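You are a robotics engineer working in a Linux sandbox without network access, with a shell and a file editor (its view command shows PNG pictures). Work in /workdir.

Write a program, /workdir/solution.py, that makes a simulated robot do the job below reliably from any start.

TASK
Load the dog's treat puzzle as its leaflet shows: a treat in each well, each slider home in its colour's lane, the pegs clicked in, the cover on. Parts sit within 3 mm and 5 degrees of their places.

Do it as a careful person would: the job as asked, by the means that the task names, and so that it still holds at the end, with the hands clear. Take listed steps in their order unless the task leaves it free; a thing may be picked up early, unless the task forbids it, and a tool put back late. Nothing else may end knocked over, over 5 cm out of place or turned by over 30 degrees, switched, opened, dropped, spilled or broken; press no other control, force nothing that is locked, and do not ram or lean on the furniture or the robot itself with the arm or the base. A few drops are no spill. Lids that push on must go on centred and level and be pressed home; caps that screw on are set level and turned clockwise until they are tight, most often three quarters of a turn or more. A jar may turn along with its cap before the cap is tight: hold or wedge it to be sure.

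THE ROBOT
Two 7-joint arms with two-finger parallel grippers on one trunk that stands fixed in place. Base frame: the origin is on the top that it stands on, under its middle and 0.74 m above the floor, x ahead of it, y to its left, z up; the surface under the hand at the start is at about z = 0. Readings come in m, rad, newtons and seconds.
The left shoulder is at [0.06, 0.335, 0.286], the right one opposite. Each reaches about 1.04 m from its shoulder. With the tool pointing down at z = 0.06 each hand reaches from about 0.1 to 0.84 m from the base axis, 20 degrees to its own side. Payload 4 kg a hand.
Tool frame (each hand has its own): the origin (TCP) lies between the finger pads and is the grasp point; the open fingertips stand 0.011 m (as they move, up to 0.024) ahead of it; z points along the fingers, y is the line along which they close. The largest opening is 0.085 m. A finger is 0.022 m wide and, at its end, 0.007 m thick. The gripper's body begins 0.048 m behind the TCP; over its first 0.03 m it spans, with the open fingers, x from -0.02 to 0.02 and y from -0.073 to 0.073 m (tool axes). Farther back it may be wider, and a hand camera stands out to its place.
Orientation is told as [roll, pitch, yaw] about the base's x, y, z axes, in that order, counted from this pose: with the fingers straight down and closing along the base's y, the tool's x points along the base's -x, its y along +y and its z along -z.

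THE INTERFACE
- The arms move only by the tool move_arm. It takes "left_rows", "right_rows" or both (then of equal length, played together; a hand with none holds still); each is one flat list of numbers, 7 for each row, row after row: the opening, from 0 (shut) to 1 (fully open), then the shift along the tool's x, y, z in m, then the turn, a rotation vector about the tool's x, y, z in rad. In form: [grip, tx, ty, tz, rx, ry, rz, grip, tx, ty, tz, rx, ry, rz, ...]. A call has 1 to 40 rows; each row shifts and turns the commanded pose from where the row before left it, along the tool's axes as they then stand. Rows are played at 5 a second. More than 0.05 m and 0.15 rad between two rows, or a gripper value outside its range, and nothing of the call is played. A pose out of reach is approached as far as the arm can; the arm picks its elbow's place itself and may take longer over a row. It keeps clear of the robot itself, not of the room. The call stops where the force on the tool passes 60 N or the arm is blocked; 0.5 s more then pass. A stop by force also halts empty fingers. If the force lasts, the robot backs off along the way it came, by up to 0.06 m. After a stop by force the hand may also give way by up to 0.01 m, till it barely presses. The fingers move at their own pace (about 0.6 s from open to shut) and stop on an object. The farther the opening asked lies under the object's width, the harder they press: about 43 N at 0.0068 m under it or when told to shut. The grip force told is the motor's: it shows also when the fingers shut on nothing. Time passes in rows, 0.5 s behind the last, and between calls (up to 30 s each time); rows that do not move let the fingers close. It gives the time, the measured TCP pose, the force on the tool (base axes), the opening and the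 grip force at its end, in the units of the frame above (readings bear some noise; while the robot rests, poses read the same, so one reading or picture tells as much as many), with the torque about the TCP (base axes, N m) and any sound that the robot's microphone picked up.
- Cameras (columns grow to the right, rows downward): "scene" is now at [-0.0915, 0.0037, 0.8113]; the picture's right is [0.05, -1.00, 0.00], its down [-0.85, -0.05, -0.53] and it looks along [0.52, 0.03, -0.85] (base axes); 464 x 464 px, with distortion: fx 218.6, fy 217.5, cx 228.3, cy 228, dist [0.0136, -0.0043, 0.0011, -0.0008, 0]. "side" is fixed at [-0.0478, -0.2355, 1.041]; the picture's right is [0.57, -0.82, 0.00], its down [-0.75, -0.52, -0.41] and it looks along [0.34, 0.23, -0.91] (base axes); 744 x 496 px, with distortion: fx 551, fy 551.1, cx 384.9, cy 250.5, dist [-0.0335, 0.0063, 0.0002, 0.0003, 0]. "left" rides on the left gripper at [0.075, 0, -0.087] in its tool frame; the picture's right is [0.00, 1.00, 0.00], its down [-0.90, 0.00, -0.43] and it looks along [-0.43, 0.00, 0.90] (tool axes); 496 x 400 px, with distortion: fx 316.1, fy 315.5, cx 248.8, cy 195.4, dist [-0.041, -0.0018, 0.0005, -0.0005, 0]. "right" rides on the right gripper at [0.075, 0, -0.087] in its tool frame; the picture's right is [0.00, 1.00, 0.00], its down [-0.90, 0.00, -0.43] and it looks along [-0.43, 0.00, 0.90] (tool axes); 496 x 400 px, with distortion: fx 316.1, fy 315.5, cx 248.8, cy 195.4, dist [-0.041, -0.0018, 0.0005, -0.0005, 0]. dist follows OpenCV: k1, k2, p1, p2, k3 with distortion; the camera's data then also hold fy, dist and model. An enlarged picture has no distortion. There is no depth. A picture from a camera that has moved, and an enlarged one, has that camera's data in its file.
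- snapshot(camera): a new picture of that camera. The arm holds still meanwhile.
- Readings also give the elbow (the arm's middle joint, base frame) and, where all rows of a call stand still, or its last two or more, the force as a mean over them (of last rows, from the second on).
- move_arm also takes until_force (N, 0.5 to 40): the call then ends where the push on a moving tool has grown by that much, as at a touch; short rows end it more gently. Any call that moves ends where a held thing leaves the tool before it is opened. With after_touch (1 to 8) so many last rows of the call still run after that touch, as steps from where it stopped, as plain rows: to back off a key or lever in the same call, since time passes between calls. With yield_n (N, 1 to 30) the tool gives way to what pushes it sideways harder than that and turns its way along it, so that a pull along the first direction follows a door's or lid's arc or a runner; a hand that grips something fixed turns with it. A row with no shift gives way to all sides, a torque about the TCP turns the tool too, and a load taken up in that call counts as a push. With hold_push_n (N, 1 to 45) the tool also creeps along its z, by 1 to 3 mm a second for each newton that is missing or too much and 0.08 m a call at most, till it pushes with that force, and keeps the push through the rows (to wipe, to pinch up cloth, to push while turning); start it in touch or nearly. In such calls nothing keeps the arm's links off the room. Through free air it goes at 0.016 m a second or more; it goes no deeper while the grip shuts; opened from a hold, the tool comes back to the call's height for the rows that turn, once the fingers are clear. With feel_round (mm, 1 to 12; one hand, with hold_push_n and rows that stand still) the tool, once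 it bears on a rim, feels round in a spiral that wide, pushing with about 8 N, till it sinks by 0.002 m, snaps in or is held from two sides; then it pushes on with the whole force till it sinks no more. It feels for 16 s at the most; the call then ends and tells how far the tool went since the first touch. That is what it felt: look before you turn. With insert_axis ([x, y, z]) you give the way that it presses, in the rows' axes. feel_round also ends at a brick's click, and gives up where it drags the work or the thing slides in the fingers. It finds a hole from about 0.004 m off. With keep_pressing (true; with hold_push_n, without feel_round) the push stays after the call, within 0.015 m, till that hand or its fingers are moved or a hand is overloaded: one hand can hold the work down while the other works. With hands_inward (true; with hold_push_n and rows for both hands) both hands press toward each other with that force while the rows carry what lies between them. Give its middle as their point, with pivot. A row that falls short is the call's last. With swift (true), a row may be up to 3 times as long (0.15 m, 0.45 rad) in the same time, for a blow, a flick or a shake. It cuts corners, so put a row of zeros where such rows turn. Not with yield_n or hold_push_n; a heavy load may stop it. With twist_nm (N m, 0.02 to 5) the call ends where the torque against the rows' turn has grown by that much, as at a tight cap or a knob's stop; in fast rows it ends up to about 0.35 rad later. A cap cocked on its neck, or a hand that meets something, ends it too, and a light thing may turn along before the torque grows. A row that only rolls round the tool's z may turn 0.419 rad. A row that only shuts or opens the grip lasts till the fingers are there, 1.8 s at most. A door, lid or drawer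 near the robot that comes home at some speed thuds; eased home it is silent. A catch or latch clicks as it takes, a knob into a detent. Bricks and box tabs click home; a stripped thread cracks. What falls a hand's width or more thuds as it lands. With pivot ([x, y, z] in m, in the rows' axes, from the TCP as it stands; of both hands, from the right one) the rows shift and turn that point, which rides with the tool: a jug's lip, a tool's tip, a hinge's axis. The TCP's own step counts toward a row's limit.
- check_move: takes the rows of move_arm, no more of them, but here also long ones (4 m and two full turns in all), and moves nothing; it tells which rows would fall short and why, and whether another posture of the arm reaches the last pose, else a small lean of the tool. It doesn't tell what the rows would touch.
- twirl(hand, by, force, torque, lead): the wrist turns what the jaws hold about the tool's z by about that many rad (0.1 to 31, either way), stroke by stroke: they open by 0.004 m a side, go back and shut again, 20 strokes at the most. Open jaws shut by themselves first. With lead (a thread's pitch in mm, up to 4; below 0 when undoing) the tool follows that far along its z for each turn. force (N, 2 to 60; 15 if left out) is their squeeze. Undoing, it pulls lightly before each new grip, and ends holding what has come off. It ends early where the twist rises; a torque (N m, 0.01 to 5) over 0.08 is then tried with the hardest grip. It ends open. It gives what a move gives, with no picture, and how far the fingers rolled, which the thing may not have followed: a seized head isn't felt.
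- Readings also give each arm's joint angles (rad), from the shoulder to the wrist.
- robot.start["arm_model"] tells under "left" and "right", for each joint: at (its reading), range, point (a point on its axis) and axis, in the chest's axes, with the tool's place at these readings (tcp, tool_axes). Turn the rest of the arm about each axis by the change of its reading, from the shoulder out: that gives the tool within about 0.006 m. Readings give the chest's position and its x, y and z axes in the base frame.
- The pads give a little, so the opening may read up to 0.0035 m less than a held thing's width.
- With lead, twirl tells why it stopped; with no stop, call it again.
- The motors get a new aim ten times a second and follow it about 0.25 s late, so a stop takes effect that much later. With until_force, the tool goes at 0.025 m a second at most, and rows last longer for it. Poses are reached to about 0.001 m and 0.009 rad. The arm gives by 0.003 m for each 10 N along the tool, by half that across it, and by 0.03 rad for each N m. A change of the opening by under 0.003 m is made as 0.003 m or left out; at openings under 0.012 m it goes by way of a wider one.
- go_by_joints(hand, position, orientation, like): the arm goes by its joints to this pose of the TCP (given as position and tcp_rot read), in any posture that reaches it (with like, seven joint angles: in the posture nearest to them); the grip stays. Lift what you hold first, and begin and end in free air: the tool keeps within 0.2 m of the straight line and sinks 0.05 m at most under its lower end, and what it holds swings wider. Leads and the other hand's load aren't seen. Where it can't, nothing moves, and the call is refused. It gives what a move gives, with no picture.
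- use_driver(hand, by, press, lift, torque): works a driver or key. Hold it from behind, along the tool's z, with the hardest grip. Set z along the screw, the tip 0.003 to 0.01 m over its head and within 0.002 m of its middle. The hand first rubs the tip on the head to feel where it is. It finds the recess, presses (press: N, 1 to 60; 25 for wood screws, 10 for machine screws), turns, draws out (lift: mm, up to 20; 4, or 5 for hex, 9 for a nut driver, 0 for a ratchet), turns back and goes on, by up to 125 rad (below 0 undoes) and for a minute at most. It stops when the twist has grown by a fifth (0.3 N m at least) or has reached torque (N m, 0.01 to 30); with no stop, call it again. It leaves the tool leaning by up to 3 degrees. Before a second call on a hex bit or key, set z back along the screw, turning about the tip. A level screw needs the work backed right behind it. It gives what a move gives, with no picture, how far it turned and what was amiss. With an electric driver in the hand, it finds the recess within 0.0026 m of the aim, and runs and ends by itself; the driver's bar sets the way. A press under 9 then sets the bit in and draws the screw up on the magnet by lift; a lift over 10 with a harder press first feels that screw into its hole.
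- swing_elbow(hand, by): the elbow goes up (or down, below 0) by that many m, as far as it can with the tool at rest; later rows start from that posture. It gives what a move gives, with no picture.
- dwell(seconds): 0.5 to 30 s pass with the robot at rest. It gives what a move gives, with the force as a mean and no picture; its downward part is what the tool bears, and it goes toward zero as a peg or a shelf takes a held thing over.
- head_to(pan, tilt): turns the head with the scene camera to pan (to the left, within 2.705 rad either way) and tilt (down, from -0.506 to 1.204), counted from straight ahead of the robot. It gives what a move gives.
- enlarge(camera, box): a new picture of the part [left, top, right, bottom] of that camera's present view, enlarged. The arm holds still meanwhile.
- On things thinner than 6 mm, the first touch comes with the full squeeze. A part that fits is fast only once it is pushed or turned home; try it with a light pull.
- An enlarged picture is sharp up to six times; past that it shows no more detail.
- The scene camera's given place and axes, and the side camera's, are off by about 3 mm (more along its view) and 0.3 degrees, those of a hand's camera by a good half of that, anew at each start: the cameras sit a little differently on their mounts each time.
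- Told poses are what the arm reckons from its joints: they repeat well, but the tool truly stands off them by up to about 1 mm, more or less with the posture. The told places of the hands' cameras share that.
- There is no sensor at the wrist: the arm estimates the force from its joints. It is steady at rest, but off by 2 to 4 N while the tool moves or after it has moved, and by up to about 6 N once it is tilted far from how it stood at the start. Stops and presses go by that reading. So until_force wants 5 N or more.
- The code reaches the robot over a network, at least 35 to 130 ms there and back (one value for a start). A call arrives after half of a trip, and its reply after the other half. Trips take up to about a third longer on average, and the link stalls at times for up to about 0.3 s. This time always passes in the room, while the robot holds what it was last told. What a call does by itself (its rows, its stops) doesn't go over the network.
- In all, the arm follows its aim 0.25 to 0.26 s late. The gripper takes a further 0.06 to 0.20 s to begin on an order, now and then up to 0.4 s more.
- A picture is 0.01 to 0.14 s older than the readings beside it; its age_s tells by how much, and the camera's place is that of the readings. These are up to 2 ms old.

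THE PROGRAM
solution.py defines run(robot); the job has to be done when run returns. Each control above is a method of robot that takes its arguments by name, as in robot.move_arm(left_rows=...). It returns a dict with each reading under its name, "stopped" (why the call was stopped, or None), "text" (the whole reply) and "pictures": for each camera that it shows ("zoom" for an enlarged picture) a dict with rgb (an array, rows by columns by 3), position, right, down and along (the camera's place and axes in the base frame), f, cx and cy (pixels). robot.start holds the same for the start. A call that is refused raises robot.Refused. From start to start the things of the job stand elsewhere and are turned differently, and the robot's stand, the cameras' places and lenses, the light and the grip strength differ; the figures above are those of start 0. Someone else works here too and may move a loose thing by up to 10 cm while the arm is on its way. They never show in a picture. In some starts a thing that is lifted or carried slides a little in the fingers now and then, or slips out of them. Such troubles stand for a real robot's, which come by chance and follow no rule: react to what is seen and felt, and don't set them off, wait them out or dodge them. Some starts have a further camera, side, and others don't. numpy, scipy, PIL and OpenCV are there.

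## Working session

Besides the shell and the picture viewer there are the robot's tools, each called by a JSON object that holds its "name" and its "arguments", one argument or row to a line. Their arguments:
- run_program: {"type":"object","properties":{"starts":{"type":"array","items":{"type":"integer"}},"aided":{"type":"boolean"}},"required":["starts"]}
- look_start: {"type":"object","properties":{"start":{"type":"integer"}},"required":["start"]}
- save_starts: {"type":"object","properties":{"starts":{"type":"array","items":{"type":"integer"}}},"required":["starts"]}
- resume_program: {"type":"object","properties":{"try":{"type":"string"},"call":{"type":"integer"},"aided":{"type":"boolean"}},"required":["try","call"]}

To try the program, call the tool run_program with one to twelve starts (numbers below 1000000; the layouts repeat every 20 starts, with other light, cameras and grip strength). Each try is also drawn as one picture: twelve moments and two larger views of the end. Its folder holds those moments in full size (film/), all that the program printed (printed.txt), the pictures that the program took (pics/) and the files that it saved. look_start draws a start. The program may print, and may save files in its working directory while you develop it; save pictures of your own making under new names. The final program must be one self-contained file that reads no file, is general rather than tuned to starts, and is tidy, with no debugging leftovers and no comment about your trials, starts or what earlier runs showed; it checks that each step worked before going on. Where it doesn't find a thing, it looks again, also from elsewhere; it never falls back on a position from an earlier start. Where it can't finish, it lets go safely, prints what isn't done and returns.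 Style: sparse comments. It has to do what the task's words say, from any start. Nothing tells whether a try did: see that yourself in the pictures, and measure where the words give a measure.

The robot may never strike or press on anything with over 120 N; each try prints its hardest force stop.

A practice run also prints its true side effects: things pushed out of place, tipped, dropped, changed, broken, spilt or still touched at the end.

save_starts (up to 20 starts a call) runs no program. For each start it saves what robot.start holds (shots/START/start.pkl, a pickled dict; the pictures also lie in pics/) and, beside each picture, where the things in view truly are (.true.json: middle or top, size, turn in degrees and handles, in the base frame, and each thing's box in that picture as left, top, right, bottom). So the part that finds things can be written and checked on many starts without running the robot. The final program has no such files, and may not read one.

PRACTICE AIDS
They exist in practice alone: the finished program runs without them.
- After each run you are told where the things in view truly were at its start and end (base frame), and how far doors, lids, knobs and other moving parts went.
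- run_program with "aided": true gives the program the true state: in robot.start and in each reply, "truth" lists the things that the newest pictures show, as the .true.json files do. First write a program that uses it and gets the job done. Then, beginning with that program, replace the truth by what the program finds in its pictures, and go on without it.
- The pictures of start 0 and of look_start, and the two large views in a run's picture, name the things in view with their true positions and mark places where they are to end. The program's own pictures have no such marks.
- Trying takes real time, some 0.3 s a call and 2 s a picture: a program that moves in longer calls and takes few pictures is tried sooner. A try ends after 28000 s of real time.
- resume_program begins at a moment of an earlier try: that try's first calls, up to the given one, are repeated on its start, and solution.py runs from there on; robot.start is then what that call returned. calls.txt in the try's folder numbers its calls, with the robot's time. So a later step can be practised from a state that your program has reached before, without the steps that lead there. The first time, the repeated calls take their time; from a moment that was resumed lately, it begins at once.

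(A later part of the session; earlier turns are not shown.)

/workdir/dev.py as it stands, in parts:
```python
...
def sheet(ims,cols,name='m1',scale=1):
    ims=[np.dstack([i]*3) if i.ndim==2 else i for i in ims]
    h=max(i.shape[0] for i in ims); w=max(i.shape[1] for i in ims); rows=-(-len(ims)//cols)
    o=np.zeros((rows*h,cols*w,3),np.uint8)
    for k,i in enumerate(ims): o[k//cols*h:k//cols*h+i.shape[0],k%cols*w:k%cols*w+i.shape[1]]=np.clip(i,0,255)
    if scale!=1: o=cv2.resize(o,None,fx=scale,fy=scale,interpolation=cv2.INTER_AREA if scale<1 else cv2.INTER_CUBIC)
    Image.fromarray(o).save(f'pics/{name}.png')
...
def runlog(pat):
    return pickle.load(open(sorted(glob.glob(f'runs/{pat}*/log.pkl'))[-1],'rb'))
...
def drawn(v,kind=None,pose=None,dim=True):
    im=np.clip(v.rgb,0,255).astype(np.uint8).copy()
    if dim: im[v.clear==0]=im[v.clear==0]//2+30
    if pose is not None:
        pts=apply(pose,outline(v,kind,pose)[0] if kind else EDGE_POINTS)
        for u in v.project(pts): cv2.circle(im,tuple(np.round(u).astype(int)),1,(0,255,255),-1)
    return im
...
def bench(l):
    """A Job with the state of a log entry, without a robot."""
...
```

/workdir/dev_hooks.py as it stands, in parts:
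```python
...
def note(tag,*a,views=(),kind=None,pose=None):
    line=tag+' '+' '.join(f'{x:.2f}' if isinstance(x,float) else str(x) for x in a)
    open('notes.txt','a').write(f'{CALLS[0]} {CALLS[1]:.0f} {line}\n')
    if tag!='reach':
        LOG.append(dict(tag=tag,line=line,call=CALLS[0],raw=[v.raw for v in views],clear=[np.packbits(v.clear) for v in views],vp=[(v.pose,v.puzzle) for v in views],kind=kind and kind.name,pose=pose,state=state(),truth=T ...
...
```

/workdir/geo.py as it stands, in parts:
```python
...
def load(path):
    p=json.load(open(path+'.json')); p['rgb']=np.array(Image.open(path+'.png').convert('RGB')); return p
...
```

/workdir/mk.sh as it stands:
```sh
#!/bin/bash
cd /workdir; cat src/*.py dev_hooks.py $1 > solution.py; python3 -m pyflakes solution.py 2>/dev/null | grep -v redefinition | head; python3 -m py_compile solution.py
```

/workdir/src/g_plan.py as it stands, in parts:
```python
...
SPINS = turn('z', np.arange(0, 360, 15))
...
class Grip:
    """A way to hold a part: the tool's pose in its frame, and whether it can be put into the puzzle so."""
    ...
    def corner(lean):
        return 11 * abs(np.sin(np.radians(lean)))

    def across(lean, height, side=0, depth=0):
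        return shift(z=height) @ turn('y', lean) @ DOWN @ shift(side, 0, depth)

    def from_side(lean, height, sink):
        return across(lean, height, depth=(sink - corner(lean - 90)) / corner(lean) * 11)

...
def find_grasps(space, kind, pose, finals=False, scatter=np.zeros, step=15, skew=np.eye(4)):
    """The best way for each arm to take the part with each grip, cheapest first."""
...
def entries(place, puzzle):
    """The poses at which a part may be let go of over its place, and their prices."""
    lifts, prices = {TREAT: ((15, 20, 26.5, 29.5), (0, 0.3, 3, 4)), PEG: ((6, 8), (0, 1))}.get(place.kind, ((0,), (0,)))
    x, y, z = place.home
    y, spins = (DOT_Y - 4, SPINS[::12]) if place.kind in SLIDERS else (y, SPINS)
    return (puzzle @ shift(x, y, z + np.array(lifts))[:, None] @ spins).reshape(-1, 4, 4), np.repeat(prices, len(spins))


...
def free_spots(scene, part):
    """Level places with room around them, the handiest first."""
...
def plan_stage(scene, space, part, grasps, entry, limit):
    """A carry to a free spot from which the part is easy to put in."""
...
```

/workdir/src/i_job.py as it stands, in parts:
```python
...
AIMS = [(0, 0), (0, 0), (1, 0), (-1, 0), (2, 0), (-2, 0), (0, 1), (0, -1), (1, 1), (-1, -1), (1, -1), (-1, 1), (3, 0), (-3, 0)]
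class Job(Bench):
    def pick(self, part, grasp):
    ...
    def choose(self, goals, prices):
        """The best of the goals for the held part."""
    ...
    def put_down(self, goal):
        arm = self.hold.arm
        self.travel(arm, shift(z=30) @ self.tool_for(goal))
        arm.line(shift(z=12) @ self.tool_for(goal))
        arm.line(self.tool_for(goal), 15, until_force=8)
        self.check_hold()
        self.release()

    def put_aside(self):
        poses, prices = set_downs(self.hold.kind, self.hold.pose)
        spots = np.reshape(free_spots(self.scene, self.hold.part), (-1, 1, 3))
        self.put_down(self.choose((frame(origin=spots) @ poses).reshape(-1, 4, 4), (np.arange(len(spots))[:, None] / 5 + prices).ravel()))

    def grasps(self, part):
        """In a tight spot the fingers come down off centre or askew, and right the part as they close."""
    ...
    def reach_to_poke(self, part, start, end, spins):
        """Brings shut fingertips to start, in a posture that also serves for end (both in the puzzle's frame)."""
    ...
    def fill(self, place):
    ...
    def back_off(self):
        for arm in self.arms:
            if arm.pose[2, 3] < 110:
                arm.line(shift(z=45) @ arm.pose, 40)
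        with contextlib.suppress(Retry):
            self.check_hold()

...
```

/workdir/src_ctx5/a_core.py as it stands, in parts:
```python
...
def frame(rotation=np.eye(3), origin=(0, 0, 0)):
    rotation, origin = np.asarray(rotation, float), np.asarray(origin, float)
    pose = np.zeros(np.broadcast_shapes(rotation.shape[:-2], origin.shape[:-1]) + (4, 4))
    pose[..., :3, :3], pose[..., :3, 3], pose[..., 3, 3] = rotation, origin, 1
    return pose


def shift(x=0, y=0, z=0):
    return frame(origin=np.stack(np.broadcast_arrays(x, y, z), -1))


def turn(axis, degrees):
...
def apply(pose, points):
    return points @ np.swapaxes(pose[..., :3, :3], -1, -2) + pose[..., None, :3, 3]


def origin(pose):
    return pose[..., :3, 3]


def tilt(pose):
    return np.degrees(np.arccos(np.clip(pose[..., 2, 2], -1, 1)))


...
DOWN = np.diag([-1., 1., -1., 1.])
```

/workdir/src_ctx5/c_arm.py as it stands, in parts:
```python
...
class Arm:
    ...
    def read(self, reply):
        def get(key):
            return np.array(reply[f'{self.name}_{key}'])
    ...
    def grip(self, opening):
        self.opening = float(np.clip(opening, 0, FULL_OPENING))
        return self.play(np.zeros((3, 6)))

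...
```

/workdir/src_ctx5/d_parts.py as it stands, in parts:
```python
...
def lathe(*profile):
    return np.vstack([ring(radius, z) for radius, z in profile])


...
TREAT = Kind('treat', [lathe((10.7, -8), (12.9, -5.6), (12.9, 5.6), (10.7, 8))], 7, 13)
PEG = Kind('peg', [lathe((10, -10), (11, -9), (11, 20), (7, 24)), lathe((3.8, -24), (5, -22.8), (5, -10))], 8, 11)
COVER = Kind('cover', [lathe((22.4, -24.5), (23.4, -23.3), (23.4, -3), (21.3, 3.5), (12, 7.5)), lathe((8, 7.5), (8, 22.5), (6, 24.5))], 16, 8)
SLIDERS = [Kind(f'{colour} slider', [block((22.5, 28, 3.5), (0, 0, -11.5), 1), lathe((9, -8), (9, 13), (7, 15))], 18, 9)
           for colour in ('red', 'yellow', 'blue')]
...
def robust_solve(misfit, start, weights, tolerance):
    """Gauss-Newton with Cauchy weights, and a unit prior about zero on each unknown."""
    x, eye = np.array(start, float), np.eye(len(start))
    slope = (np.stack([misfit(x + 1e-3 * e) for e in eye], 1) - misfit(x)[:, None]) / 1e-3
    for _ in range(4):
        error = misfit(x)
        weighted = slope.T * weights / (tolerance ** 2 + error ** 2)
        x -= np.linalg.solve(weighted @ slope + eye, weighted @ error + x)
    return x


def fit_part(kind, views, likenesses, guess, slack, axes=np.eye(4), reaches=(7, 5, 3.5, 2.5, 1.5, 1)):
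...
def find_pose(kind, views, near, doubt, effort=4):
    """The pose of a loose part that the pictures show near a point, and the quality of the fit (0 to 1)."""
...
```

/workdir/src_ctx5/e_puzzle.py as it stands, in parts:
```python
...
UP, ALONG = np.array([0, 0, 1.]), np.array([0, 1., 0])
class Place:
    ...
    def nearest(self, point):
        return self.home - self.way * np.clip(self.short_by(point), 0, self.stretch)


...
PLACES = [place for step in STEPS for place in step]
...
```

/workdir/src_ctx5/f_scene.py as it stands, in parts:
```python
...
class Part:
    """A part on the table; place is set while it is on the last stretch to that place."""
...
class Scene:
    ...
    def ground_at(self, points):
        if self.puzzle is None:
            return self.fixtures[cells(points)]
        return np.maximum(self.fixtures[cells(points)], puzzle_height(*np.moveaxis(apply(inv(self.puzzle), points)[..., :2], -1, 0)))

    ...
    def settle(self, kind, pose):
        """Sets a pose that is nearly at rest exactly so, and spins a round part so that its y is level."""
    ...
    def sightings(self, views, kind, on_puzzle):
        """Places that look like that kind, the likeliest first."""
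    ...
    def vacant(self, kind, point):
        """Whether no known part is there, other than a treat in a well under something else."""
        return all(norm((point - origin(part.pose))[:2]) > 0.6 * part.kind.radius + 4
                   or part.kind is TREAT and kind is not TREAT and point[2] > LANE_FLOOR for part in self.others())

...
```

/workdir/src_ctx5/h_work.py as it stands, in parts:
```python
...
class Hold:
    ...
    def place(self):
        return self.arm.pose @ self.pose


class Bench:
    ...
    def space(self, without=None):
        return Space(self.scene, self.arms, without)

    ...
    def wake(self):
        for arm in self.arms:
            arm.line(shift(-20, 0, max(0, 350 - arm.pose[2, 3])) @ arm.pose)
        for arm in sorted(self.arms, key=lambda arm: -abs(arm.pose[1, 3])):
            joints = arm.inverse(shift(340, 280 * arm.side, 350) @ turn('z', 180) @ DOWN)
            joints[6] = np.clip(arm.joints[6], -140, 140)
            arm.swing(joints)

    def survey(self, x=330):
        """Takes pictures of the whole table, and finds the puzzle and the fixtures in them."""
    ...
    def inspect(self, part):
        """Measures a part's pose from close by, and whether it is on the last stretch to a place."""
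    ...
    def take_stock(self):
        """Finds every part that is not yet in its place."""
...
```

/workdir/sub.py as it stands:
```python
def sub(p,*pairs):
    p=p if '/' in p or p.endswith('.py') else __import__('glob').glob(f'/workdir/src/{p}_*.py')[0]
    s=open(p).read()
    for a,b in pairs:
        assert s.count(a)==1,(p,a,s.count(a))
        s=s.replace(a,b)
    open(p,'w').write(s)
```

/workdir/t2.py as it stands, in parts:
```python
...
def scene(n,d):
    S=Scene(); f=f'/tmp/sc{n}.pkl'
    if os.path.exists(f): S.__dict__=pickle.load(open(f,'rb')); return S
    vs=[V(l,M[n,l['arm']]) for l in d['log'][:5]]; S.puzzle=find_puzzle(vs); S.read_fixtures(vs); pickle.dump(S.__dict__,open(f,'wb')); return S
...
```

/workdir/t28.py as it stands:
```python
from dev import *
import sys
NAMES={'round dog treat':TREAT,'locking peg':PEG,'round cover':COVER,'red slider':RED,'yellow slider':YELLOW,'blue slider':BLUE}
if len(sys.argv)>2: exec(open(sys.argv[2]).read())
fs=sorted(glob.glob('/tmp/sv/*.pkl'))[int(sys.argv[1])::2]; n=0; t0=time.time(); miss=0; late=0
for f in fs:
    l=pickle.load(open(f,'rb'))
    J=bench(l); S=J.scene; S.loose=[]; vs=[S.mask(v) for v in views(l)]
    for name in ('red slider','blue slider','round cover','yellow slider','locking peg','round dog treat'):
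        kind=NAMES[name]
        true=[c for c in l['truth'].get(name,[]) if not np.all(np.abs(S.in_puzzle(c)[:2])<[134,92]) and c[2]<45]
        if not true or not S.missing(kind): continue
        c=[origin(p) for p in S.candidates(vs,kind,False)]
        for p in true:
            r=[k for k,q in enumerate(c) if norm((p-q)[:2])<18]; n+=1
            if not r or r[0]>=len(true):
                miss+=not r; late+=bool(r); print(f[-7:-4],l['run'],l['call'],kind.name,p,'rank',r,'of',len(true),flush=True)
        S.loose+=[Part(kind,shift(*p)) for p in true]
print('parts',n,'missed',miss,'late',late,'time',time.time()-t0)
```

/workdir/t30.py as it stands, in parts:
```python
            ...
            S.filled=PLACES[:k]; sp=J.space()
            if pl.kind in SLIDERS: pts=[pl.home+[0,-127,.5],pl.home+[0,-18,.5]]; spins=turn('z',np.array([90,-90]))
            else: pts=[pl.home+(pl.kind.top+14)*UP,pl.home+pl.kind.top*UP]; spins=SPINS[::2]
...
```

```bash
cd /workdir && export OMP_NUM_THREADS=1 && cat > /tmp/e.py <<'E'
from sub import sub
sub('g',("""    spins = range(0, 360, 15) if kind in SLIDERS else (90,)
    return [Grip(turn('z', spin) @ across(lean, (10.5 if kind is COVER else -0.5) + 0.8 * corner(lean)), 2 * kind.grip_radius,
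                 abs(lean) / 7 + 3 * abs(np.cos(np.radians(spin))), abs(lean) <= 24 and abs(spin % 180 - 90) <= 30)
            for spin, lean in grid(spins, range(-48, 49, 12))]
""","""    found = [Grip(turn('z', spin) @ across(lean, (10.5 if kind is COVER else -0.5) + 0.8 * corner(lean)), 2 * kind.grip_radius,
                  abs(lean) / 7 + 3 * abs(np.cos(np.radians(spin))), abs(lean) <= 24 and abs(spin % 180 - 90) <= 30)
             for spin, lean in grid(range(0, 360, 15) if kind in SLIDERS else (90,), range(-48, 49, 12))]
    # The rest are for a part that has fallen over.
    if kind is COVER:
        return found + [Grip(from_side(sign * lean, 20, 7), 16, lean / 7) for sign, lean in grid((1, -1), range(60, 97, 12))]
    return found + [Grip(turn('z', spin) @ across(sign * lean, -11.5, depth=4), 45 if spin % 180 else 56, lean / 7)
                    for spin, sign, lean in grid(range(0, 360, 90), (1, -1), range(84, 133, 12))]
"""),
 ("prices = np.where(lean < 25, lean / 5, np.inf)","prices = np.where(lean < (25 if kind is COVER else 75), lean / 5, np.inf)"))
sub('f',("            for _ in range(6):\n                peak","            for _ in range(10):\n                peak"),
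 ("""    def candidates(self, views, kind, on_puzzle):
        \"\"\"Rough poses of what may be the missing parts of that kind, the likeliest first.\"\"\"
        missing, tried, found = self.missing(kind), [], []
        for point in self.sightings(views, kind, on_puzzle):
            if sum(quality > 0.75 for _, quality in found) >= missing or len(tried) > missing + 10:
""","""    def lacks(self, part):
        return self.missing(part.kind) and self.vacant(part.kind, origin(part.pose))

    def candidates(self, views, kind, on_puzzle, spare):
        \"\"\"What may be the missing parts of that kind, with rough poses, the likeliest first.\"\"\"
        missing, tried, found = self.missing(kind), [], []
        for point in self.sightings(views, kind, on_puzzle) if missing else []:
            if sum(quality > 0.75 for _, quality in found) > missing + spare - 4 or len(tried) > missing + 5 * spare:
"""),
 ("        return [pose for pose, _ in sorted(found, key=lambda fit: -fit[1])][:missing + 3]",
  "        return [Part(kind, pose) for pose, _ in sorted(found, key=lambda fit: -fit[1])][:missing + spare]"))
sub('h',("""        \"\"\"Measures a part's pose from close by, and whether it is on the last stretch to a place.\"\"\"""",
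 """        \"\"\"Measures a part's pose from close by, and whether it is on the last stretch to a place. Gives the fit's quality.\"\"\""""),
 ("""                    part.pose, part.place = pose, place
                    return
""","""                    part.pose, part.place = pose, place
                    return quality
"""),
 ("""        part.pose = scene.settle(kind, pose)
""","""        part.pose = scene.settle(kind, pose)
        return quality
"""),
 ("""        \"\"\"Finds every part that is not yet in its place.\"\"\"""","""        \"\"\"Finds every part that is not yet in its place. A poor fit counts only where no better one shows.\"\"\""""),
 ("""        for x in (330, 260, 385):
            views = self.survey(x)
            for on_puzzle, kind in itertools.product((False, True), kinds):
                for pose in scene.candidates(views, kind, on_puzzle) if scene.missing(kind) else []:
                    if scene.missing(kind) and scene.vacant(kind, origin(pose)):
                        part = Part(kind, pose)
                        with contextlib.suppress(Retry):
                            self.inspect(part)
                            scene.loose += [part] * scene.vacant(kind, origin(part.pose))
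""","""        for attempt, x in enumerate(np.roll((330, 260, 385), -(self.setbacks // 2))):
            views, doubtful = self.survey(x), []
            for on_puzzle, kind in itertools.product((False, True), kinds):
                for part in filter(scene.lacks, scene.candidates(views, kind, on_puzzle, 3 + attempt + self.setbacks // 2)):
                    with contextlib.suppress(Retry):
                        quality = self.inspect(part)
                        if quality < 0.68:
                            doubtful.append((quality, part))
                        elif scene.lacks(part):
                            scene.loose.append(part)
            for _, part in sorted(doubtful, key=lambda fit: -fit[0]):
                if scene.lacks(part):
                    scene.loose.append(part)
"""))
sub('i',("costs += onward + np.abs(joints - arm.joints).max(1) / 60 + 3 * (arm.pose[2, 3] > 250)",
 "costs += onward + tilt(spins) + np.abs(joints - arm.joints).max(1) / 60 + 3 * (arm.pose[2, 3] > 250)"),
 ("""        arm, end = self.reach_to_poke(part, part.place.nearest(at) + behind - 5 * ALONG, part.place.home + behind + 2 * ALONG,
                                      turn('z', np.array([90, -90])))
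""","""        roll, pitch, yaw = grid((0, 8, -8, 15, -15), (0, 12, -12), (90, -90)).T
        arm, end = self.reach_to_poke(part, part.place.nearest(at) + behind - 5 * ALONG, part.place.home + behind + 2 * ALONG,
                                      turn('z', yaw) @ turn('y', pitch) @ turn('x', roll))
"""),
 ("for along, across in AIMS:","for along, across in AIMS[:8] if part.kind in SLIDERS else AIMS:"))
E
PYTHONPATH=. python3 /tmp/e.py
sed -i 's/c=\[origin(p) for p in S.candidates(vs,kind,False)\]/c=[origin(p.pose) for p in S.candidates(vs,kind,False,3)]/' t28.py
sed -i "s/spins=turn('z',np.array(\[90,-90\]))/r_,p_,y_=grid((0,8,-8,15,-15),(0,12,-12),(90,-90)).T; spins=turn('z',y_)@turn('y',p_)@turn('x',r_)/" t30.py
(timeout 560 python3 t28.py 0 > /tmp/a0.txt & timeout 560 python3 t28.py 1 > /tmp/a1.txt; wait); grep -h "rank \[\]\|^parts\|Error" /tmp/a0.txt /tmp/a1.txt
```

```text
006 017_start49 453 blue slider [ 393. -220.   25.] rank [] of 1
012 018_start51 220 treat [150. 438.  13.] rank [] of 4
020 018_start52 747 peg [152. 163.  11.] rank [] of 2
042 019_start61 606 peg [438.  68.  11.] rank [] of 1
054 019_start64 33 peg [156. 404.  11.] rank [] of 3
parts 358 missed 5 late 19 time 198.66204524040222
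047 019_start62 657 peg [223.  38.  23.] rank [] of 2
049 019_start62 718 peg [225.  97.  21.] rank [] of 2
parts 324 missed 2 late 14 time 183.92105197906494
```

```bash
cd /workdir && export OMP_NUM_THREADS=1 && (timeout 560 python3 t30.py 0 > /tmp/a0.txt & timeout 560 python3 t30.py 1 > /tmp/a1.txt; wait); cat /tmp/a0.txt /tmp/a1.txt | grep -v ^layout | cut -c1-300
```

```text
0 of 80
0 of 80
```

```bash
cd /workdir && cat > dev_x2.py <<'E'

_complete=Job.complete
def _sab(self):
    try:
        self.wake(); self.take_stock()
    except Retry as e: note('SAB fail',e)
    for what in ('slider','cover','stem','twist'):
        try:
            if what in ('slider','cover'):
                for part in [p for p in self.scene.loose if (p.kind in SLIDERS if what=='slider' else p.kind is COVER)]:
                    gs=[g for g in self.grasps(part) if 44<tilt(g.grip.tool@DOWN)<50 and (what=='cover' or abs(g.grip.tool[0,1])>0.99)]
                    if gs: break
                self.pick(part,gs[0])
                P=frame((SPINS[::2,None]@turn('y',np.arange(-54,55,3))@DOWN@self.hold.pose)[...,:3,:3].reshape(-1,3,3))
                P=P[np.abs(tilt(P)-(100 if what=='slider' else 90))<3]; P=shift(z=2-apply(P,part.kind.points)[...,2].min(-1))@P
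                spots=np.reshape(free_spots(self.scene,part),(-1,1,3))
                self.put_down(self.choose((frame(origin=spots)@P).reshape(-1,4,4),np.repeat(np.arange(len(spots))/5,len(P))))
            else:
                for part in sorted([p for p in self.scene.loose if p.kind is PEG],key=lambda p:p.pose[0,3]):
                    if what=='stem': gs=[g for g in self.grasps(part) if g.grip.width==10]
                    else: gs=[g for g in find_grasps(self.space(part),PEG,part.pose,skew=turn('z',10)) if g.grip.width==48]
                    if gs: break
                note('SAB',what)
                try: self.pick(part,gs[0])
                except Retry as e: note('SAB pick',e)
                if self.hold: self.put_aside()
                self.inspect(part)
            note('SAB done',what)
        except Exception as e:
            note('SAB fail',what,repr(e)); self.back_off()
            if self.hold: self.put_aside()
    self.wake=lambda:None
    _complete(self)
Job.complete=_sab
E
./mk.sh dev_x2.py
```

```text
(no output)
```

{"name": "run_program", "arguments": {
  "starts": [85,94,88,97],
  "aided": true
}}

```text
start 85: the program ran to its end; ended at 2222 s after 1096 calls; force stops 0; side effects: none; picture: runs/021_start85/film.png
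truly, at the start (base frame, m): treat puzzle middle [0.309, -0.004, 0.019], turned 15.0 degrees; round dog treat middle [0.456, 0.382, 0.018], turned -145.0 degrees; round dog treat middle [0.32, 0.255, 0.018], turned 112.0 degrees; round dog treat middle [0.456, 0.267, 0.018], turned -17.0 degrees; round dog treat middle [0.341, 0.359, 0.018], turned 66.0 degrees; red slider middle [0.311, -0.231, 0.025], turned 158.0 degrees; yellow slider middle [0.208, -0.344, 0.022], turned -32.0 degrees; blue slider middle [0.364, -0.398, 0.022], turned 104.0 degrees; round cover middle [0.208, -0.268, 0.03], turned -74.0 degrees; locking peg middle [0.288, 0.389, 0.021], turned 178.0 degrees; locking peg middle [0.454, 0.317, 0.021], turned -16.0 degrees; locking peg middle [0.281, 0.311, 0.021], turned 179.0 degrees; treat puzzle leaflet middle [0.595, 0.216, 0.133], turned -89.0 degrees; oil lamp leaflet middle [0.619, -0.25, 0.133], turned -90.0 degrees; treat board middle [0.357, 0.275, 0.012], turned -91.0 degrees; slider board middle [0.345, -0.275, 0.005], turned -90.0 degrees
truly, at the end (base frame, m): treat puzzle middle [0.309, -0.003, 0.019], turned 15.0 degrees; round dog treat middle [0.267, 0.031, 0.015], turned 150.0 degrees; round dog treat middle [0.208, 0.014, 0.015], turned 117.0 degrees; round dog treat middle [0.39, 0.064, 0.015], turned -12.0 degrees; round dog treat middle [0.328, 0.047, 0.015], turned -31.0 degrees; red slider middle [0.208, 0.016, 0.041], turned -165.0 degrees; yellow slider middle [0.267, 0.032, 0.041], turned -165.0 degrees; blue slider middle [0.328, 0.048, 0.041], turned -165.0 degrees; round cover middle [0.176, -0.223, 0.02], turned 173.0 degrees; locking peg middle [0.279, -0.011, 0.036], turned 27.0 degrees; locking peg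 middle [0.339, 0.006, 0.036], turned -103.0 degrees; locking peg middle [0.219, -0.027, 0.036], turned -9.0 degrees; slider board middle [0.345, -0.275, 0.005], turned -90.0 degrees; treat board middle [0.357, 0.275, 0.012], turned -91.0 degrees; oil lamp leaflet middle [0.619, -0.25, 0.133], turned -90.0 degrees
Setback: the cover is not where it was
Setback: the cover is not where it was
Setback: the cover is not gripped well
Setback: the cover is not where it was
Setback: the cover is not gripped well
Setback: the cover is not where it was
Setback: the cover is not where it was
Setback: the cover is not where it was
Not done: the cover on

start 94: the program ran to its end; ended at 1683 s after 896 calls; force stops 1, the hardest at 63 N; side effects: none; picture: runs/021_start94/film.png
truly, at the start (base frame, m): treat puzzle middle [0.304, -0.143, 0.019], turned 92.0 degrees; round dog treat middle [0.223, 0.178, 0.018], turned 4.0 degrees; round dog treat middle [0.223, 0.128, 0.018], turned 172.0 degrees; round dog treat middle [0.244, 0.241, 0.008], turned 103.0 degrees; round dog treat middle [0.343, 0.043, 0.018], turned -68.0 degrees; red slider middle [0.336, -0.413, 0.025], turned -75.0 degrees; yellow slider middle [0.476, -0.492, 0.022], turned -179.0 degrees; blue slider middle [0.228, -0.475, 0.025], turned 5.0 degrees; round cover middle [0.455, -0.401, 0.031], turned -36.0 degrees; locking peg middle [0.363, 0.136, 0.021], turned 63.0 degrees; locking peg middle [0.43, 0.108, 0.021], turned -110.0 degrees; locking peg middle [0.465, 0.239, 0.011], turned 28.0 degrees; treat puzzle leaflet middle [0.595, 0.075, 0.133], turned -90.0 degrees; oil lamp leaflet middle [0.619, -0.4, 0.133], turned -90.0 degrees; treat board middle [0.337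, 0.121, 0.012], turned -88.0 degrees; slider board middle [0.334, -0.473, 0.005], turned -76.0 degrees
truly, at the end (base frame, m): treat puzzle middle [0.304, -0.143, 0.019], turned 92.0 degrees; round dog treat middle [0.257, -0.114, 0.015], turned 51.0 degrees; round dog treat middle [0.262, -0.176, 0.015], turned 144.0 degrees; round dog treat middle [0.26, -0.05, 0.015], turned 48.0 degrees; round dog treat middle [0.262, -0.236, 0.015], turned -108.0 degrees; red slider middle [0.262, -0.238, 0.041], turned -88.0 degrees; yellow slider middle [0.26, -0.175, 0.041], turned -88.0 degrees; blue slider middle [0.258, -0.114, 0.041], turned 92.0 degrees; round cover middle [0.257, -0.049, 0.051], turned 61.0 degrees; locking peg middle [0.304, -0.174, 0.036], turned -63.0 degrees; locking peg middle [0.302, -0.112, 0.036], turned 95.0 degrees; locking peg middle [0.306, -0.236, 0.036], turned -96.0 degrees; slider board middle [0.334, -0.473, 0.005], turned -76.0 degrees; oil lamp leaflet middle [0.619, -0.4, 0.133], turned -90.0 degrees; treat board middle [0.337, 0.121, 0.012], turned -88.0 degrees; treat puzzle leaflet middle [0.595, 0.075, 0.133], turned -90.0 degrees
Setback: the treat is not gripped well
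The puzzle is loaded.

start 88: the program ran to its end; ended at 1435 s after 772 calls; force stops 0; side effects: none; picture: runs/021_start88/film.png
truly, at the start (base frame, m): treat puzzle middle [0.32, -0.009, 0.019], turned -93.0 degrees; round dog treat middle [0.247, 0.281, 0.018], turned 74.0 degrees; round dog treat middle [0.311, 0.362, 0.018], turned -98.0 degrees; round dog treat middle [0.182, 0.205, 0.018], turned -109.0 degrees; round dog treat middle [0.255, 0.398, 0.008], turned 15.0 degrees; red slider middle [0.222, -0.403, 0.024], turned -118.0 degrees; yellow slider middle [0.398, -0.232, 0.025], turned -27.0 degrees; blue slider middle [0.184, -0.237, 0.023], turned 162.0 degrees; round cover middle [0.326, -0.375, 0.035], turned 146.0 degrees; locking peg middle [0.2, 0.378, 0.021], turned 133.0 degrees; locking peg middle [0.307, 0.148, 0.011], turned -83.0 degrees; locking peg middle [0.4, 0.183, 0.021], turned -177.0 degrees; treat puzzle leaflet middle [0.557, 0.231, 0.133], turned -91.0 degrees; oil lamp leaflet middle [0.569, -0.25, 0.133], turned -90.0 degrees; treat board middle [0.295, 0.275, 0.012], turned -90.0 degrees; slider board middle [0.31, -0.29, 0.005], turned -92.0 degrees
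truly, at the end (base frame, m): treat puzzle middle [0.32, -0.009, 0.019], turned -93.0 degrees; round dog treat middle [0.365, 0.019, 0.015], turned -5.0 degrees; round dog treat middle [0.359, -0.043, 0.015], turned -106.0 degrees; round dog treat middle [0.368, 0.081, 0.015], turned 159.0 degrees; round dog treat middle [0.359, -0.107, 0.015], turned -3.0 degrees; red slider middle [0.37, 0.082, 0.041], turned 87.0 degrees; yellow slider middle [0.366, 0.02, 0.041], turned -93.0 degrees; blue slider middle [0.363, -0.043, 0.041], turned -93.0 degrees; round cover middle [0.358, -0.106, 0.051], turned -123.0 degrees; locking peg middle [0.326, 0.084, 0.036], turned 91.0 degrees; locking peg middle [0.319, -0.04, 0.036], turned 173.0 degrees; locking peg middle [0.323, 0.022, 0.036], turned 118.0 degrees; slider board middle [0.31, -0.29, 0.005], turned -92.0 degrees; treat board middle [0.295, 0.275, 0.012], turned -90.0 degrees; oil lamp leaflet middle [0.569, -0.25, 0.133], turned -90.0 degrees; treat puzzle leaflet middle [0.557, 0.231, 0.133], turned -91.0 degrees
The puzzle is loaded.

start 97: the program ran to its end; ended at 2230 s after 1086 calls; force stops 0; side effects: none; picture: runs/021_start97/film.png
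truly, at the start (base frame, m): treat puzzle middle [0.28, -0.001, 0.019], turned -31.0 degrees; round dog treat middle [0.187, 0.331, 0.018], turned -98.0 degrees; round dog treat middle [0.262, 0.388, 0.018], turned 29.0 degrees; round dog treat middle [0.426, 0.399, 0.011], turned -59.0 degrees; round dog treat middle [0.396, 0.319, 0.018], turned 160.0 degrees; red slider middle [0.27, -0.379, 0.025], turned -17.0 degrees; yellow slider middle [0.428, -0.366, 0.022], turned -150.0 degrees; blue slider middle [0.162, -0.339, 0.022], turned 36.0 degrees; round cover middle [0.43, -0.25, 0.031], turned 153.0 degrees; locking peg middle [0.194, 0.387, 0.021], turned -155.0 degrees; locking peg middle [0.213, 0.245, 0.021], turned 175.0 degrees; locking peg middle [0.318, 0.317, 0.021], turned -101.0 degrees; treat puzzle leaflet middle [0.561, 0.25, 0.133], turned -89.0 degrees; treat board middle [0.288, 0.319, 0.012], turned -93.0 degrees; oil lamp leaflet middle [0.569, -0.25, 0.133], turned -90.0 degrees; slider board middle [0.295, -0.275, 0.005], turned -90.0 degrees
truly, at the end (base frame, m): treat puzzle middle [0.28, -0.001, 0.019], turned -31.0 degrees; round dog treat middle [0.278, 0.053, 0.015], turned -165.0 degrees; round dog treat middle [0.329, 0.019, 0.015], turned 74.0 degrees; round dog treat middle [0.385, -0.013, 0.015], turned -152.0 degrees; round dog treat middle [0.224, 0.083, 0.015], turned 129.0 degrees; red slider middle [0.224, 0.085, 0.041], turned 149.0 degrees; yellow slider middle [0.276, 0.053, 0.041], turned 149.0 degrees; blue slider middle [0.33, 0.022, 0.041], turned 149.0 degrees; round cover middle [0.368, -0.199, 0.03], turned 175.0 degrees; locking peg middle [0.201, 0.048, 0.036], turned -78.0 degrees; locking peg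 middle [0.254, 0.016, 0.036], turned -65.0 degrees; locking peg middle [0.307, -0.016, 0.036], turned -160.0 degrees; treat board middle [0.288, 0.319, 0.012], turned -93.0 degrees; slider board middle [0.295, -0.275, 0.005], turned -90.0 degrees; oil lamp leaflet middle [0.569, -0.25, 0.133], turned -90.0 degrees; treat puzzle leaflet middle [0.561, 0.25, 0.133], turned -89.0 degrees
Setback: the treat is not gripped well
Setback: the blue slider is not where it was
Setback: the cover is not gripped well
Setback: the cover is not where it was
Setback: the cover is not where it was
Setback: the cover is not where it was
Setback: the cover is not gripped well
Setback: the cover is not where it was
Setback: the cover is not gripped well
Setback: no way to take the cover is found
Not done: the cover on
```

```bash
cd /workdir
for s in 85 94 88 97; do echo == $s; grep -E "SAB|inspect cover|SETBACK|60 N|passed" runs/021_start$s/notes.txt | cut -c1-130 | head -24; done
```

```text
== 85
51 129 inspect cover [ 207.79 -268.59   31.94] 17.80 0.85
118 282 SAB done slider
134 305 SAB done cover
134 305 SAB stem
161 357 SAB done stem
161 357 SAB twist
172 386 SAB pick the peg is not seen well in the hand
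185 417 SAB done twist
217 498 inspect cover [ 178.89 -194.72   30.45] 0.00 0.47
285 653 inspect cover [ 181.07 -197.42   33.72] 0.00 0.53
836 1529 SETBACK the cover is not where it was 
859 1578 inspect cover [ 180.76 -197.18   33.35] 0.00 0.52
864 1604 SETBACK the cover is not where it was 
886 1660 inspect cover [ 176.58 -194.54   26.24] 0.00 0.53
898 1695 SETBACK the cover is not gripped well 
920 1752 inspect cover [ 169.93 -221.1    29.92] 0.00 0.56
925 1775 SETBACK the cover is not where it was 
947 1829 inspect cover [ 170.15 -221.07   29.89] 0.00 0.57
956 1854 SETBACK the cover is not gripped well 
978 1905 inspect cover [ 170.96 -227.59   30.7 ] 0.00 0.51
983 1929 SETBACK the cover is not where it was 
1005 1985 inspect cover [ 170.25 -223.96   33.1 ] 20.70 0.50
1023 2032 inspect cover [ 170.96 -227.66   30.75] 0.00 0.52
1028 2050 SETBACK the cover is not where it was 
== 94
51 126 inspect cover [ 453.99 -401.31   31.25] 21.30 0.89
123 289 SAB done slider
141 330 SAB done cover
141 330 SAB stem
164 374 SAB done stem
164 374 SAB twist
168 386 SAB pick the peg is not where it was
176 402 SAB fail twist Retry('no peg is seen there')
208 472 inspect cover [ 452.49 -315.43   22.89] 90.54 0.88
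406 829 EVENT move_arm stopped in row 1 (left hand): the force on the tool passed its limit at 63 N (the readings are from after t
407 830 SETBACK the treat is not gripped well 
441 908 inspect cover [ 452.59 -315.6    22.98] 90.14 0.87
849 1615 inspect cover [ 455.9  -283.77   24.85] 0.00 0.90
== 88
51 137 inspect cover [ 325.5  -375.44   34.96] 0.00 1.03
120 296 SAB done slider
130 320 SAB fail cover Retry('the cover is not gripped well')
131 322 SAB stem
154 361 SAB done stem
154 361 SAB twist
165 383 SAB pick the peg is not seen well in the hand
178 410 SAB done twist
210 487 inspect cover [ 325.14 -386.63   34.85] 0.00 1.00
== 97
51 134 inspect cover [ 428.48 -249.57   31.55] 20.24 0.87
117 294 SAB done slider
135 330 SAB done cover
135 330 SAB stem
163 386 SAB done stem
163 386 SAB twist
174 411 SAB pick the peg is not seen well in the hand
187 438 SAB done twist
219 508 inspect cover [ 385.28 -200.88   41.88] 0.00 0.56
423 878 SETBACK the treat is not gripped well 
457 960 inspect cover [ 385.24 -202.42   45.27] 0.00 0.53
650 1321 SETBACK the blue slider is not where it was 
676 1382 inspect cover [ 384.97 -200.55   39.13] 0.00 0.59
911 1821 SETBACK the cover is not gripped well 
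932 1868 inspect cover [ 397.18 -197.61   41.05] 16.07 0.57
935 1876 SETBACK the cover is not where it was 
955 1920 inspect cover [ 398.34 -197.44   42.5 ] 18.27 0.56
958 1928 SETBACK the cover is not where it was 
978 1977 inspect cover [ 392.9  -199.01   36.2 ] 0.00 0.57
981 1988 SETBACK the cover is not where it was 
1001 2030 inspect cover [ 398.38 -196.84   41.9 ] 19.46 0.60
1010 2054 SETBACK the cover is not gripped well 
1032 2100 inspect cover [ 372.76 -204.01   36.42] 0.00 0.58
1035 2110 SETBACK the cover is not where it was 
```

```bash
cd /workdir && export OMP_NUM_THREADS=1 && awk '$1>=392 && $1<=410' runs/021_start94/notes.txt | cut -c1-330; cat > t34.py <<'E'
from dev import *
ims=[]
for s in ('85','97','94'):
    L=runlog('021_start'+s)
    l=[l for l in L if l['line'].startswith('inspect cover')][1]
    t=[t for t in l['truth'] if 'cover' in t['name']]; print(s,l['line'],t)
    ims+=[drawn(v,COVER,l['pose']) for v in views(l)]
sheet(ims,3,scale=0.62)
E
python3 t34.py | cut -c1-330
```

```text
396 808 puzzle [-0.33 -0.13  0.07] 0.83
399 811 puzzle [ 0.44  0.12 -0.08] 0.79
399 811 inplace a treat in well 3 [0.5 1.5 0. ] 0.00 1.45
399 811 plan a treat in well 4 6.85 10.19 False
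402 824 pregrasp left 15.00 [ 0.25 -0.03  0.18] 0.72
406 829 EVENT move_arm stopped in row 1 (left hand): the force on the tool passed its limit at 63 N (the readings are from after the stop); the commanded pose is now the measured one 
406 829 gripped 0.00 0 [-0.4 -1.9 -1.5] [0.76 1.2  6.94]
407 830 SETBACK the treat is not gripped well 
85 inspect cover [ 178.89 -194.72   30.45] 0.00 0.47 [{'name': 'round cover', 'centre': [0.181, -0.19, 0.019], 'size': [0.047, 0.047, 0.049], 'yaw': 174.0, 'tilt': 125, 'foot_top_z': [-0.017, 0.056]}]
97 inspect cover [ 385.28 -200.88   41.88] 0.00 0.56 [{'name': 'round cover', 'centre': [0.388, -0.195, 0.03], 'size': [0.047, 0.047, 0.049], 'yaw': 77.0, 'tilt': 126, 'foot_top_z': [-0.005, 0.064]}]
94 inspect cover [ 452.49 -315.43   22.89] 90.54 0.88 [{'name': 'round cover', 'centre': [0.453, -0.315, 0.023], 'size': [0.047, 0.047, 0.049], 'yaw': 31.0, 'tilt': 90, 'foot_top_z': [-0.01, 0.056]}]
```

View /workdir/pics/m1.png

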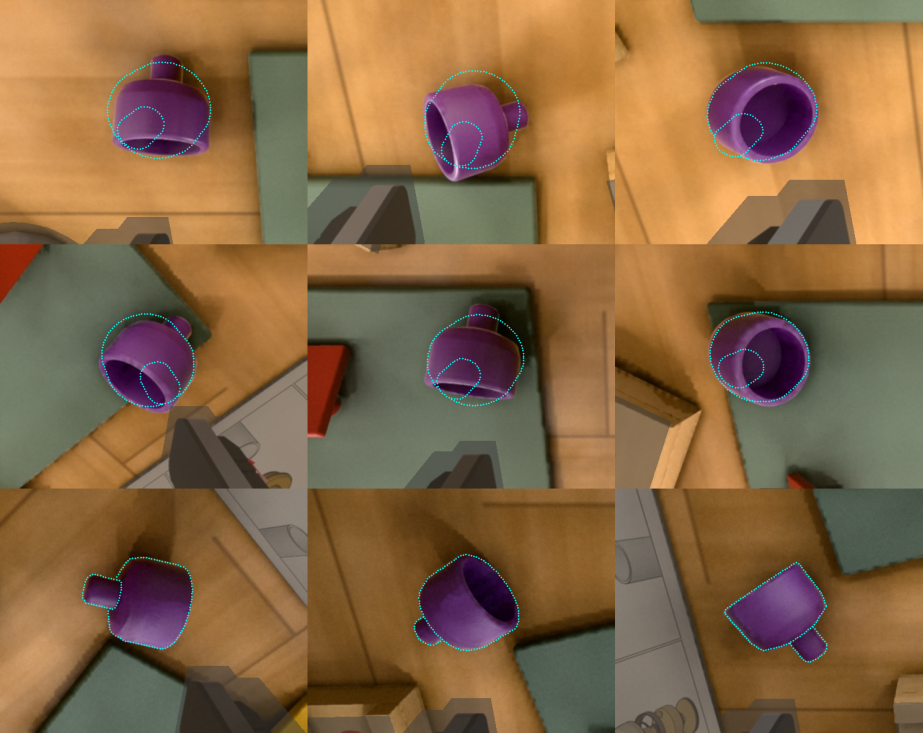

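```bash
cd /workdir && export OMP_NUM_THREADS=1 && cat > t35.py <<'E'
from dev import *
ims=[]
for s,c0,c1 in (('94',200,407),('97',215,424)):
    L=runlog('021_start'+s)
    pg=[l for l in L if l['tag']=='pregrasp' and l['call']<c1][-1]; g=[l for l in L if l['tag']=='gripped' and l['call']<=c1][-1]
    ins=[l for l in L if l['line'].startswith('inspect treat') and l['call']<c1 and norm(origin(l['pose']-pg['pose']))<8][-1]
    t=min([t for t in pg['truth'] if 'dog' in t['name']],key=lambda t:norm(np.array(t['centre'])*1000-origin(pg['pose'])))
    print(s,ins['line'],'|',pg['line'],origin(pg['pose']),'|',g['line'],t['centre'],t.get('tilt'))
    a=g['state']['arms'][0]; print(inv(pg['pose'])@a['pose'], a['pose'][:3,1], origin(a['pose']@shift(z=24)))
    nx=[l for l in L if l['line'].startswith('inspect treat') and l['call']>c1][0]; print(nx['line'])
    ims+=[drawn(v,TREAT,ins['pose']) for v in views(ins)][:2]+[drawn(v,TREAT,pg['pose']) for v in views(pg)]
sheet(ims,3,scale=0.62)
for s in ('85','94','88','97'):
    L=runlog('021_start'+s)
    for l in L:
        if l['line'].startswith('inspect') and 'slider' in l['line'] and tilt(l['pose'])>40: print(s,l['line'],[t.get('tilt') for t in l['truth'] if t['name']==l['kind']]); break
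E
python3 t35.py | cut -c1-330
```

```text
94 inspect treat [245.37 241.27   8.35] 0.00 0.75 | pregrasp left 15.00 [ 0.25 -0.03  0.18] 0.72 [245.61 241.24   8.53] | gripped 0.00 0 [-0.4 -1.9 -1.5] [0.76 1.2  6.94] [0.244, 0.241, 0.008] 0
[[-0.34  0.9  -0.25  6.69]
 [ 0.94  0.33 -0.09  3.36]
 [ 0.   -0.27 -0.96 30.47]
 [ 0.    0.    0.    1.  ]] [ 0.9   0.33 -0.27] [246.31 242.4   15.86]
inspect treat [34.03 59.08 59.62] 63.56 0.22
97 inspect treat [427.01 398.36  11.97] 19.44 0.75 | pregrasp left 9.10 [-1.24  0.89 -0.31] 0.58 [425.77 399.25  11.66] | gripped 0.00 0 [1.7 1.  0.7] [2.83 0.22 7.23] [0.425, 0.398, 0.008] 0
[[-0.92  0.34  0.2  -4.43]
 [ 0.34  0.94 -0.07  2.2 ]
 [-0.21  0.   -0.98 28.59]
 [ 0.    0.    0.    1.  ]] [ 0.42  0.9  -0.11] [427.81 399.51  16.39]
inspect treat [-9.74 77.95  2.48] 0.00 0.26
85 inspect red slider [ 320.99 -212.84   25.74] 131.68 0.75 [132]
94 inspect blue slider [ 253.49 -435.46   25.92] 131.64 0.83 [132]
88 inspect red slider [ 279.94 -245.65   25.4 ] 131.96 0.83 [132]
97 inspect red slider [ 278.41 -226.37   25.72] 131.96 0.82 [132]
```

View /workdir/pics/m1.png

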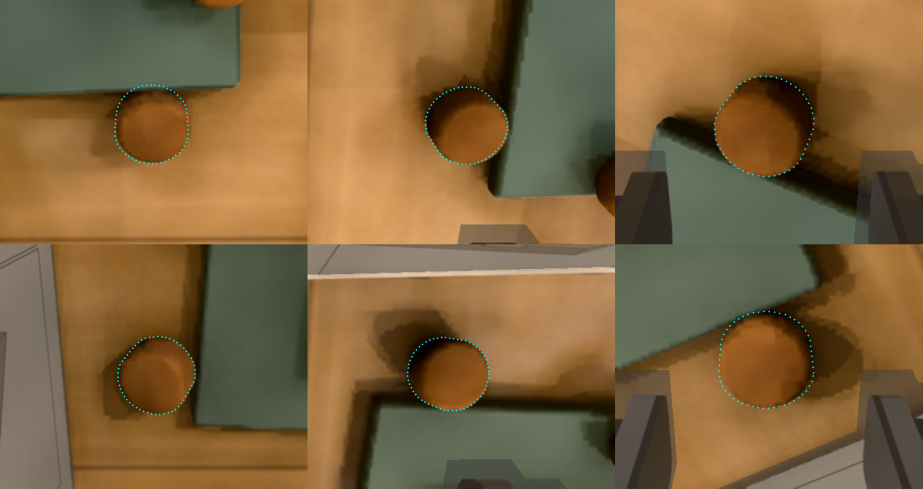

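```bash
cd /workdir && export OMP_NUM_THREADS=1 && cat > /tmp/e.py <<'E'
from sub import sub
sub('d',("""    \"\"\"A part's convex pieces, about its middle and with z up as it sits in the puzzle.\"\"\"

    def __init__(self, name, pieces, spot, grip_radius):
        self.name, self.pieces, self.spot, self.grip_radius = name, pieces, spot, grip_radius
""","""    \"\"\"A part's convex pieces, about its middle and with z up as it sits in the puzzle, and the tilts at which it rests.\"\"\"

    def __init__(self, name, pieces, spot, grip_radius, rests=(0, 90, 180)):
        self.name, self.pieces, self.spot, self.grip_radius, self.rests = name, pieces, spot, grip_radius, rests
"""),
("lathe((8, 7.5), (8, 22.5), (6, 24.5))], 16, 8)","lathe((8, 7.5), (8, 22.5), (6, 24.5))],\n             16, 8, (0, 90, 125))"),
("lathe((9, -8), (9, 13), (7, 15))], 18, 9)","lathe((9, -8), (9, 13), (7, 15))],\n                18, 9, (0, 132, 141))"),
("grid(range(0, 360, 15), (140,), (0, 90))]","grid(range(0, 360, 15), (136,), (0, 90))]"),
("COVER: (20, 90)}","COVER: (20, 90, 125)}"))
sub('f',("for angle in (0, 90, 180)) < 4","for angle in kind.rests) < 4"),
("rest = min((0, 90, 180), key=","rest = min(kind.rests, key="))
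sub('g',("""        return found + [Grip(from_side(sign * lean, 20, 7), 16, lean / 7) for sign, lean in grid((1, -1), range(60, 97, 12))]""",
"""        return found + [Grip(across(sign * lean, -13, depth=9), 47, lean / 7) for sign, lean in grid((1, -1), range(66, 109, 6))]"""),
("""                      abs(lean) <= 24 and not side, (0, 8, -8, 15, -15) if abs(lean) <= 24 else (0,))""",
 """                      abs(lean) <= 24 and not side, (0, 8, -8, 15, -15)[:1 if abs(lean) > 24 or sink > 1 else 3 if sink > 0 else 5])"""))
E
PYTHONPATH=. python3 /tmp/e.py; cat > t36.py <<'E'
from dev import *
for s in ('85','97'):
    L=runlog('021_start'+s)
    for l in [l for l in L if l['line'].startswith('inspect cover')][1:7:2]:
        J=bench(l); S=J.scene; p,q=find_pose(COVER,views(l),origin(l['pose']),S.doubt); p=S.settle(COVER,p)
        t=[t for t in l['truth'] if 'cover' in t['name']][0]; part=Part(COVER,p); gs=J.grasps(part)
        c=plan_stage(S,J.space(part),part,gs,entries(PLACES[10],S.puzzle),np.inf) if gs else [None]
        print(s,origin(p),round(float(tilt(p))),round(q,2),t['centre'],t['tilt'],len(gs),c[0],gs and c[1] and round(float(tilt(c[2]))))
L=runlog('021_start94'); l=[l for l in L if l['line'].startswith('plan a treat in well 4')][0]
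J=bench(l); part=[p for p in J.scene.loose if p.kind is TREAT][0]; gs=J.grasps(part)
print([(round(g.cost,1),g.grip.final,round(float(np.degrees(np.arcsin(g.tool[2,1])))),round(origin(g.tool@shift(z=24))[2],1)) for g in gs[:10]])
E
python3 t36.py
cat > t37.py <<'E'
from dev import *
import sys
rng=np.random.default_rng(int(sys.argv[1])); seen=set(); tot=collections.Counter()
for f in sorted(glob.glob('/tmp/sv/*.pkl')):
    l=pickle.load(open(f,'rb')); n=int(l['run'][-2:])%20
    if n in seen or n%2!=int(sys.argv[1])%2: continue
    seen.add(n); J=bench(l); S=J.scene; S.loose=[]; S.filled=[]; kind=TREAT
    for c in l['truth'].get('round dog treat',[]):
        for rep in range(7):
            for _ in range(50):
                a,r=rng.uniform(0,2*np.pi),rng.uniform(0,50)
                p=c[:2]+r*np.array([np.cos(a),np.sin(a)])
                R=turn('z',rng.uniform(0,360))@turn('y',90 if rng.random()<.3 else 0)
                pts=apply(shift(*p)@R,kind.points); g=S.ground_at(pts)
                if np.ptp(g)==0 and g.max()<=10 and p[0]>130: break
            else: continue
            part=Part(kind,shift(z=g.max()-pts[:,2].min())@shift(*p)@R); gs=J.grasps(part); tot['all']+=1
            if not gs: print(n,origin(part.pose).round(),tilt(part.pose)); tot['none']+=1
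print(tot)
E
(timeout 500 python3 t37.py 0 > /tmp/a0.txt & timeout 500 python3 t37.py 1 > /tmp/a1.txt; wait); cat /tmp/a0.txt /tmp/a1.txt
```

```text
85 [ 181.87 -189.57   19.46] 125 0.79 [0.181, -0.19, 0.019] 125 21 17.905806471841853 24
85 [ 181.59 -189.45   19.46] 125 0.83 [0.181, -0.19, 0.019] 125 21 17.931992950844823 24
85 [ 175.72 -218.62   19.46] 125 0.87 [0.175, -0.219, 0.02] 126 26 15.587408662495891 18
97 [ 386.63 -194.03   29.46] 125 0.84 [0.388, -0.195, 0.03] 126 28 17.50435861538909 24
97 [ 386.84 -194.09   29.46] 125 0.86 [0.388, -0.195, 0.03] 126 28 17.43121249788585 24
97 [ 395.2  -192.92   29.46] 125 0.84 [0.397, -0.194, 0.03] 126 24 16.60218054778913 24
[(np.float64(7.4), False, 0, np.float64(-0.5)), (np.float64(7.4), False, 0, np.float64(-0.5)), (np.float64(7.5), False, 0, np.float64(-0.5)), (np.float64(8.4), False, 8, np.float64(-1.8)), (np.float64(9.1), np.False_, 0, np.float64(2.2)), (np.float64(9.1), np.False_, 0, np.float64(2.2)), (np.float64(9.2), False, -8, np.float64(-1.8)), (np.float64(9.4), False, 0, np.float64(2.0)), (np.float64(9.4), False, 0, np.float64(2.0)), (np.float64(9.4), False, 0, np.float64(2.0))]
Counter({'all': 280})
Counter({'all': 280})
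```

```bash
cd /workdir && python3 - <<'E'
s=open('dev_x2.py').read()
s=s.replace("('slider','cover','stem','twist')","('cover',)")
s=s.replace("""    _complete(self)
""","""    for _ in range(4):
        try:
            if self.hold: self.put_aside()
            self.take_stock(); self.fill(PLACES[10]); break
        except Retry as e:
            print('Setback',e); note('SETBACK',e); self.setbacks+=1; self.back_off()
""").replace("(100 if what=='slider' else 90))<3","(100 if what=='slider' else 99))<3")
open('dev_x3.py','w').write(s)
E
./mk.sh dev_x3.py
```

```text
(no output)
```

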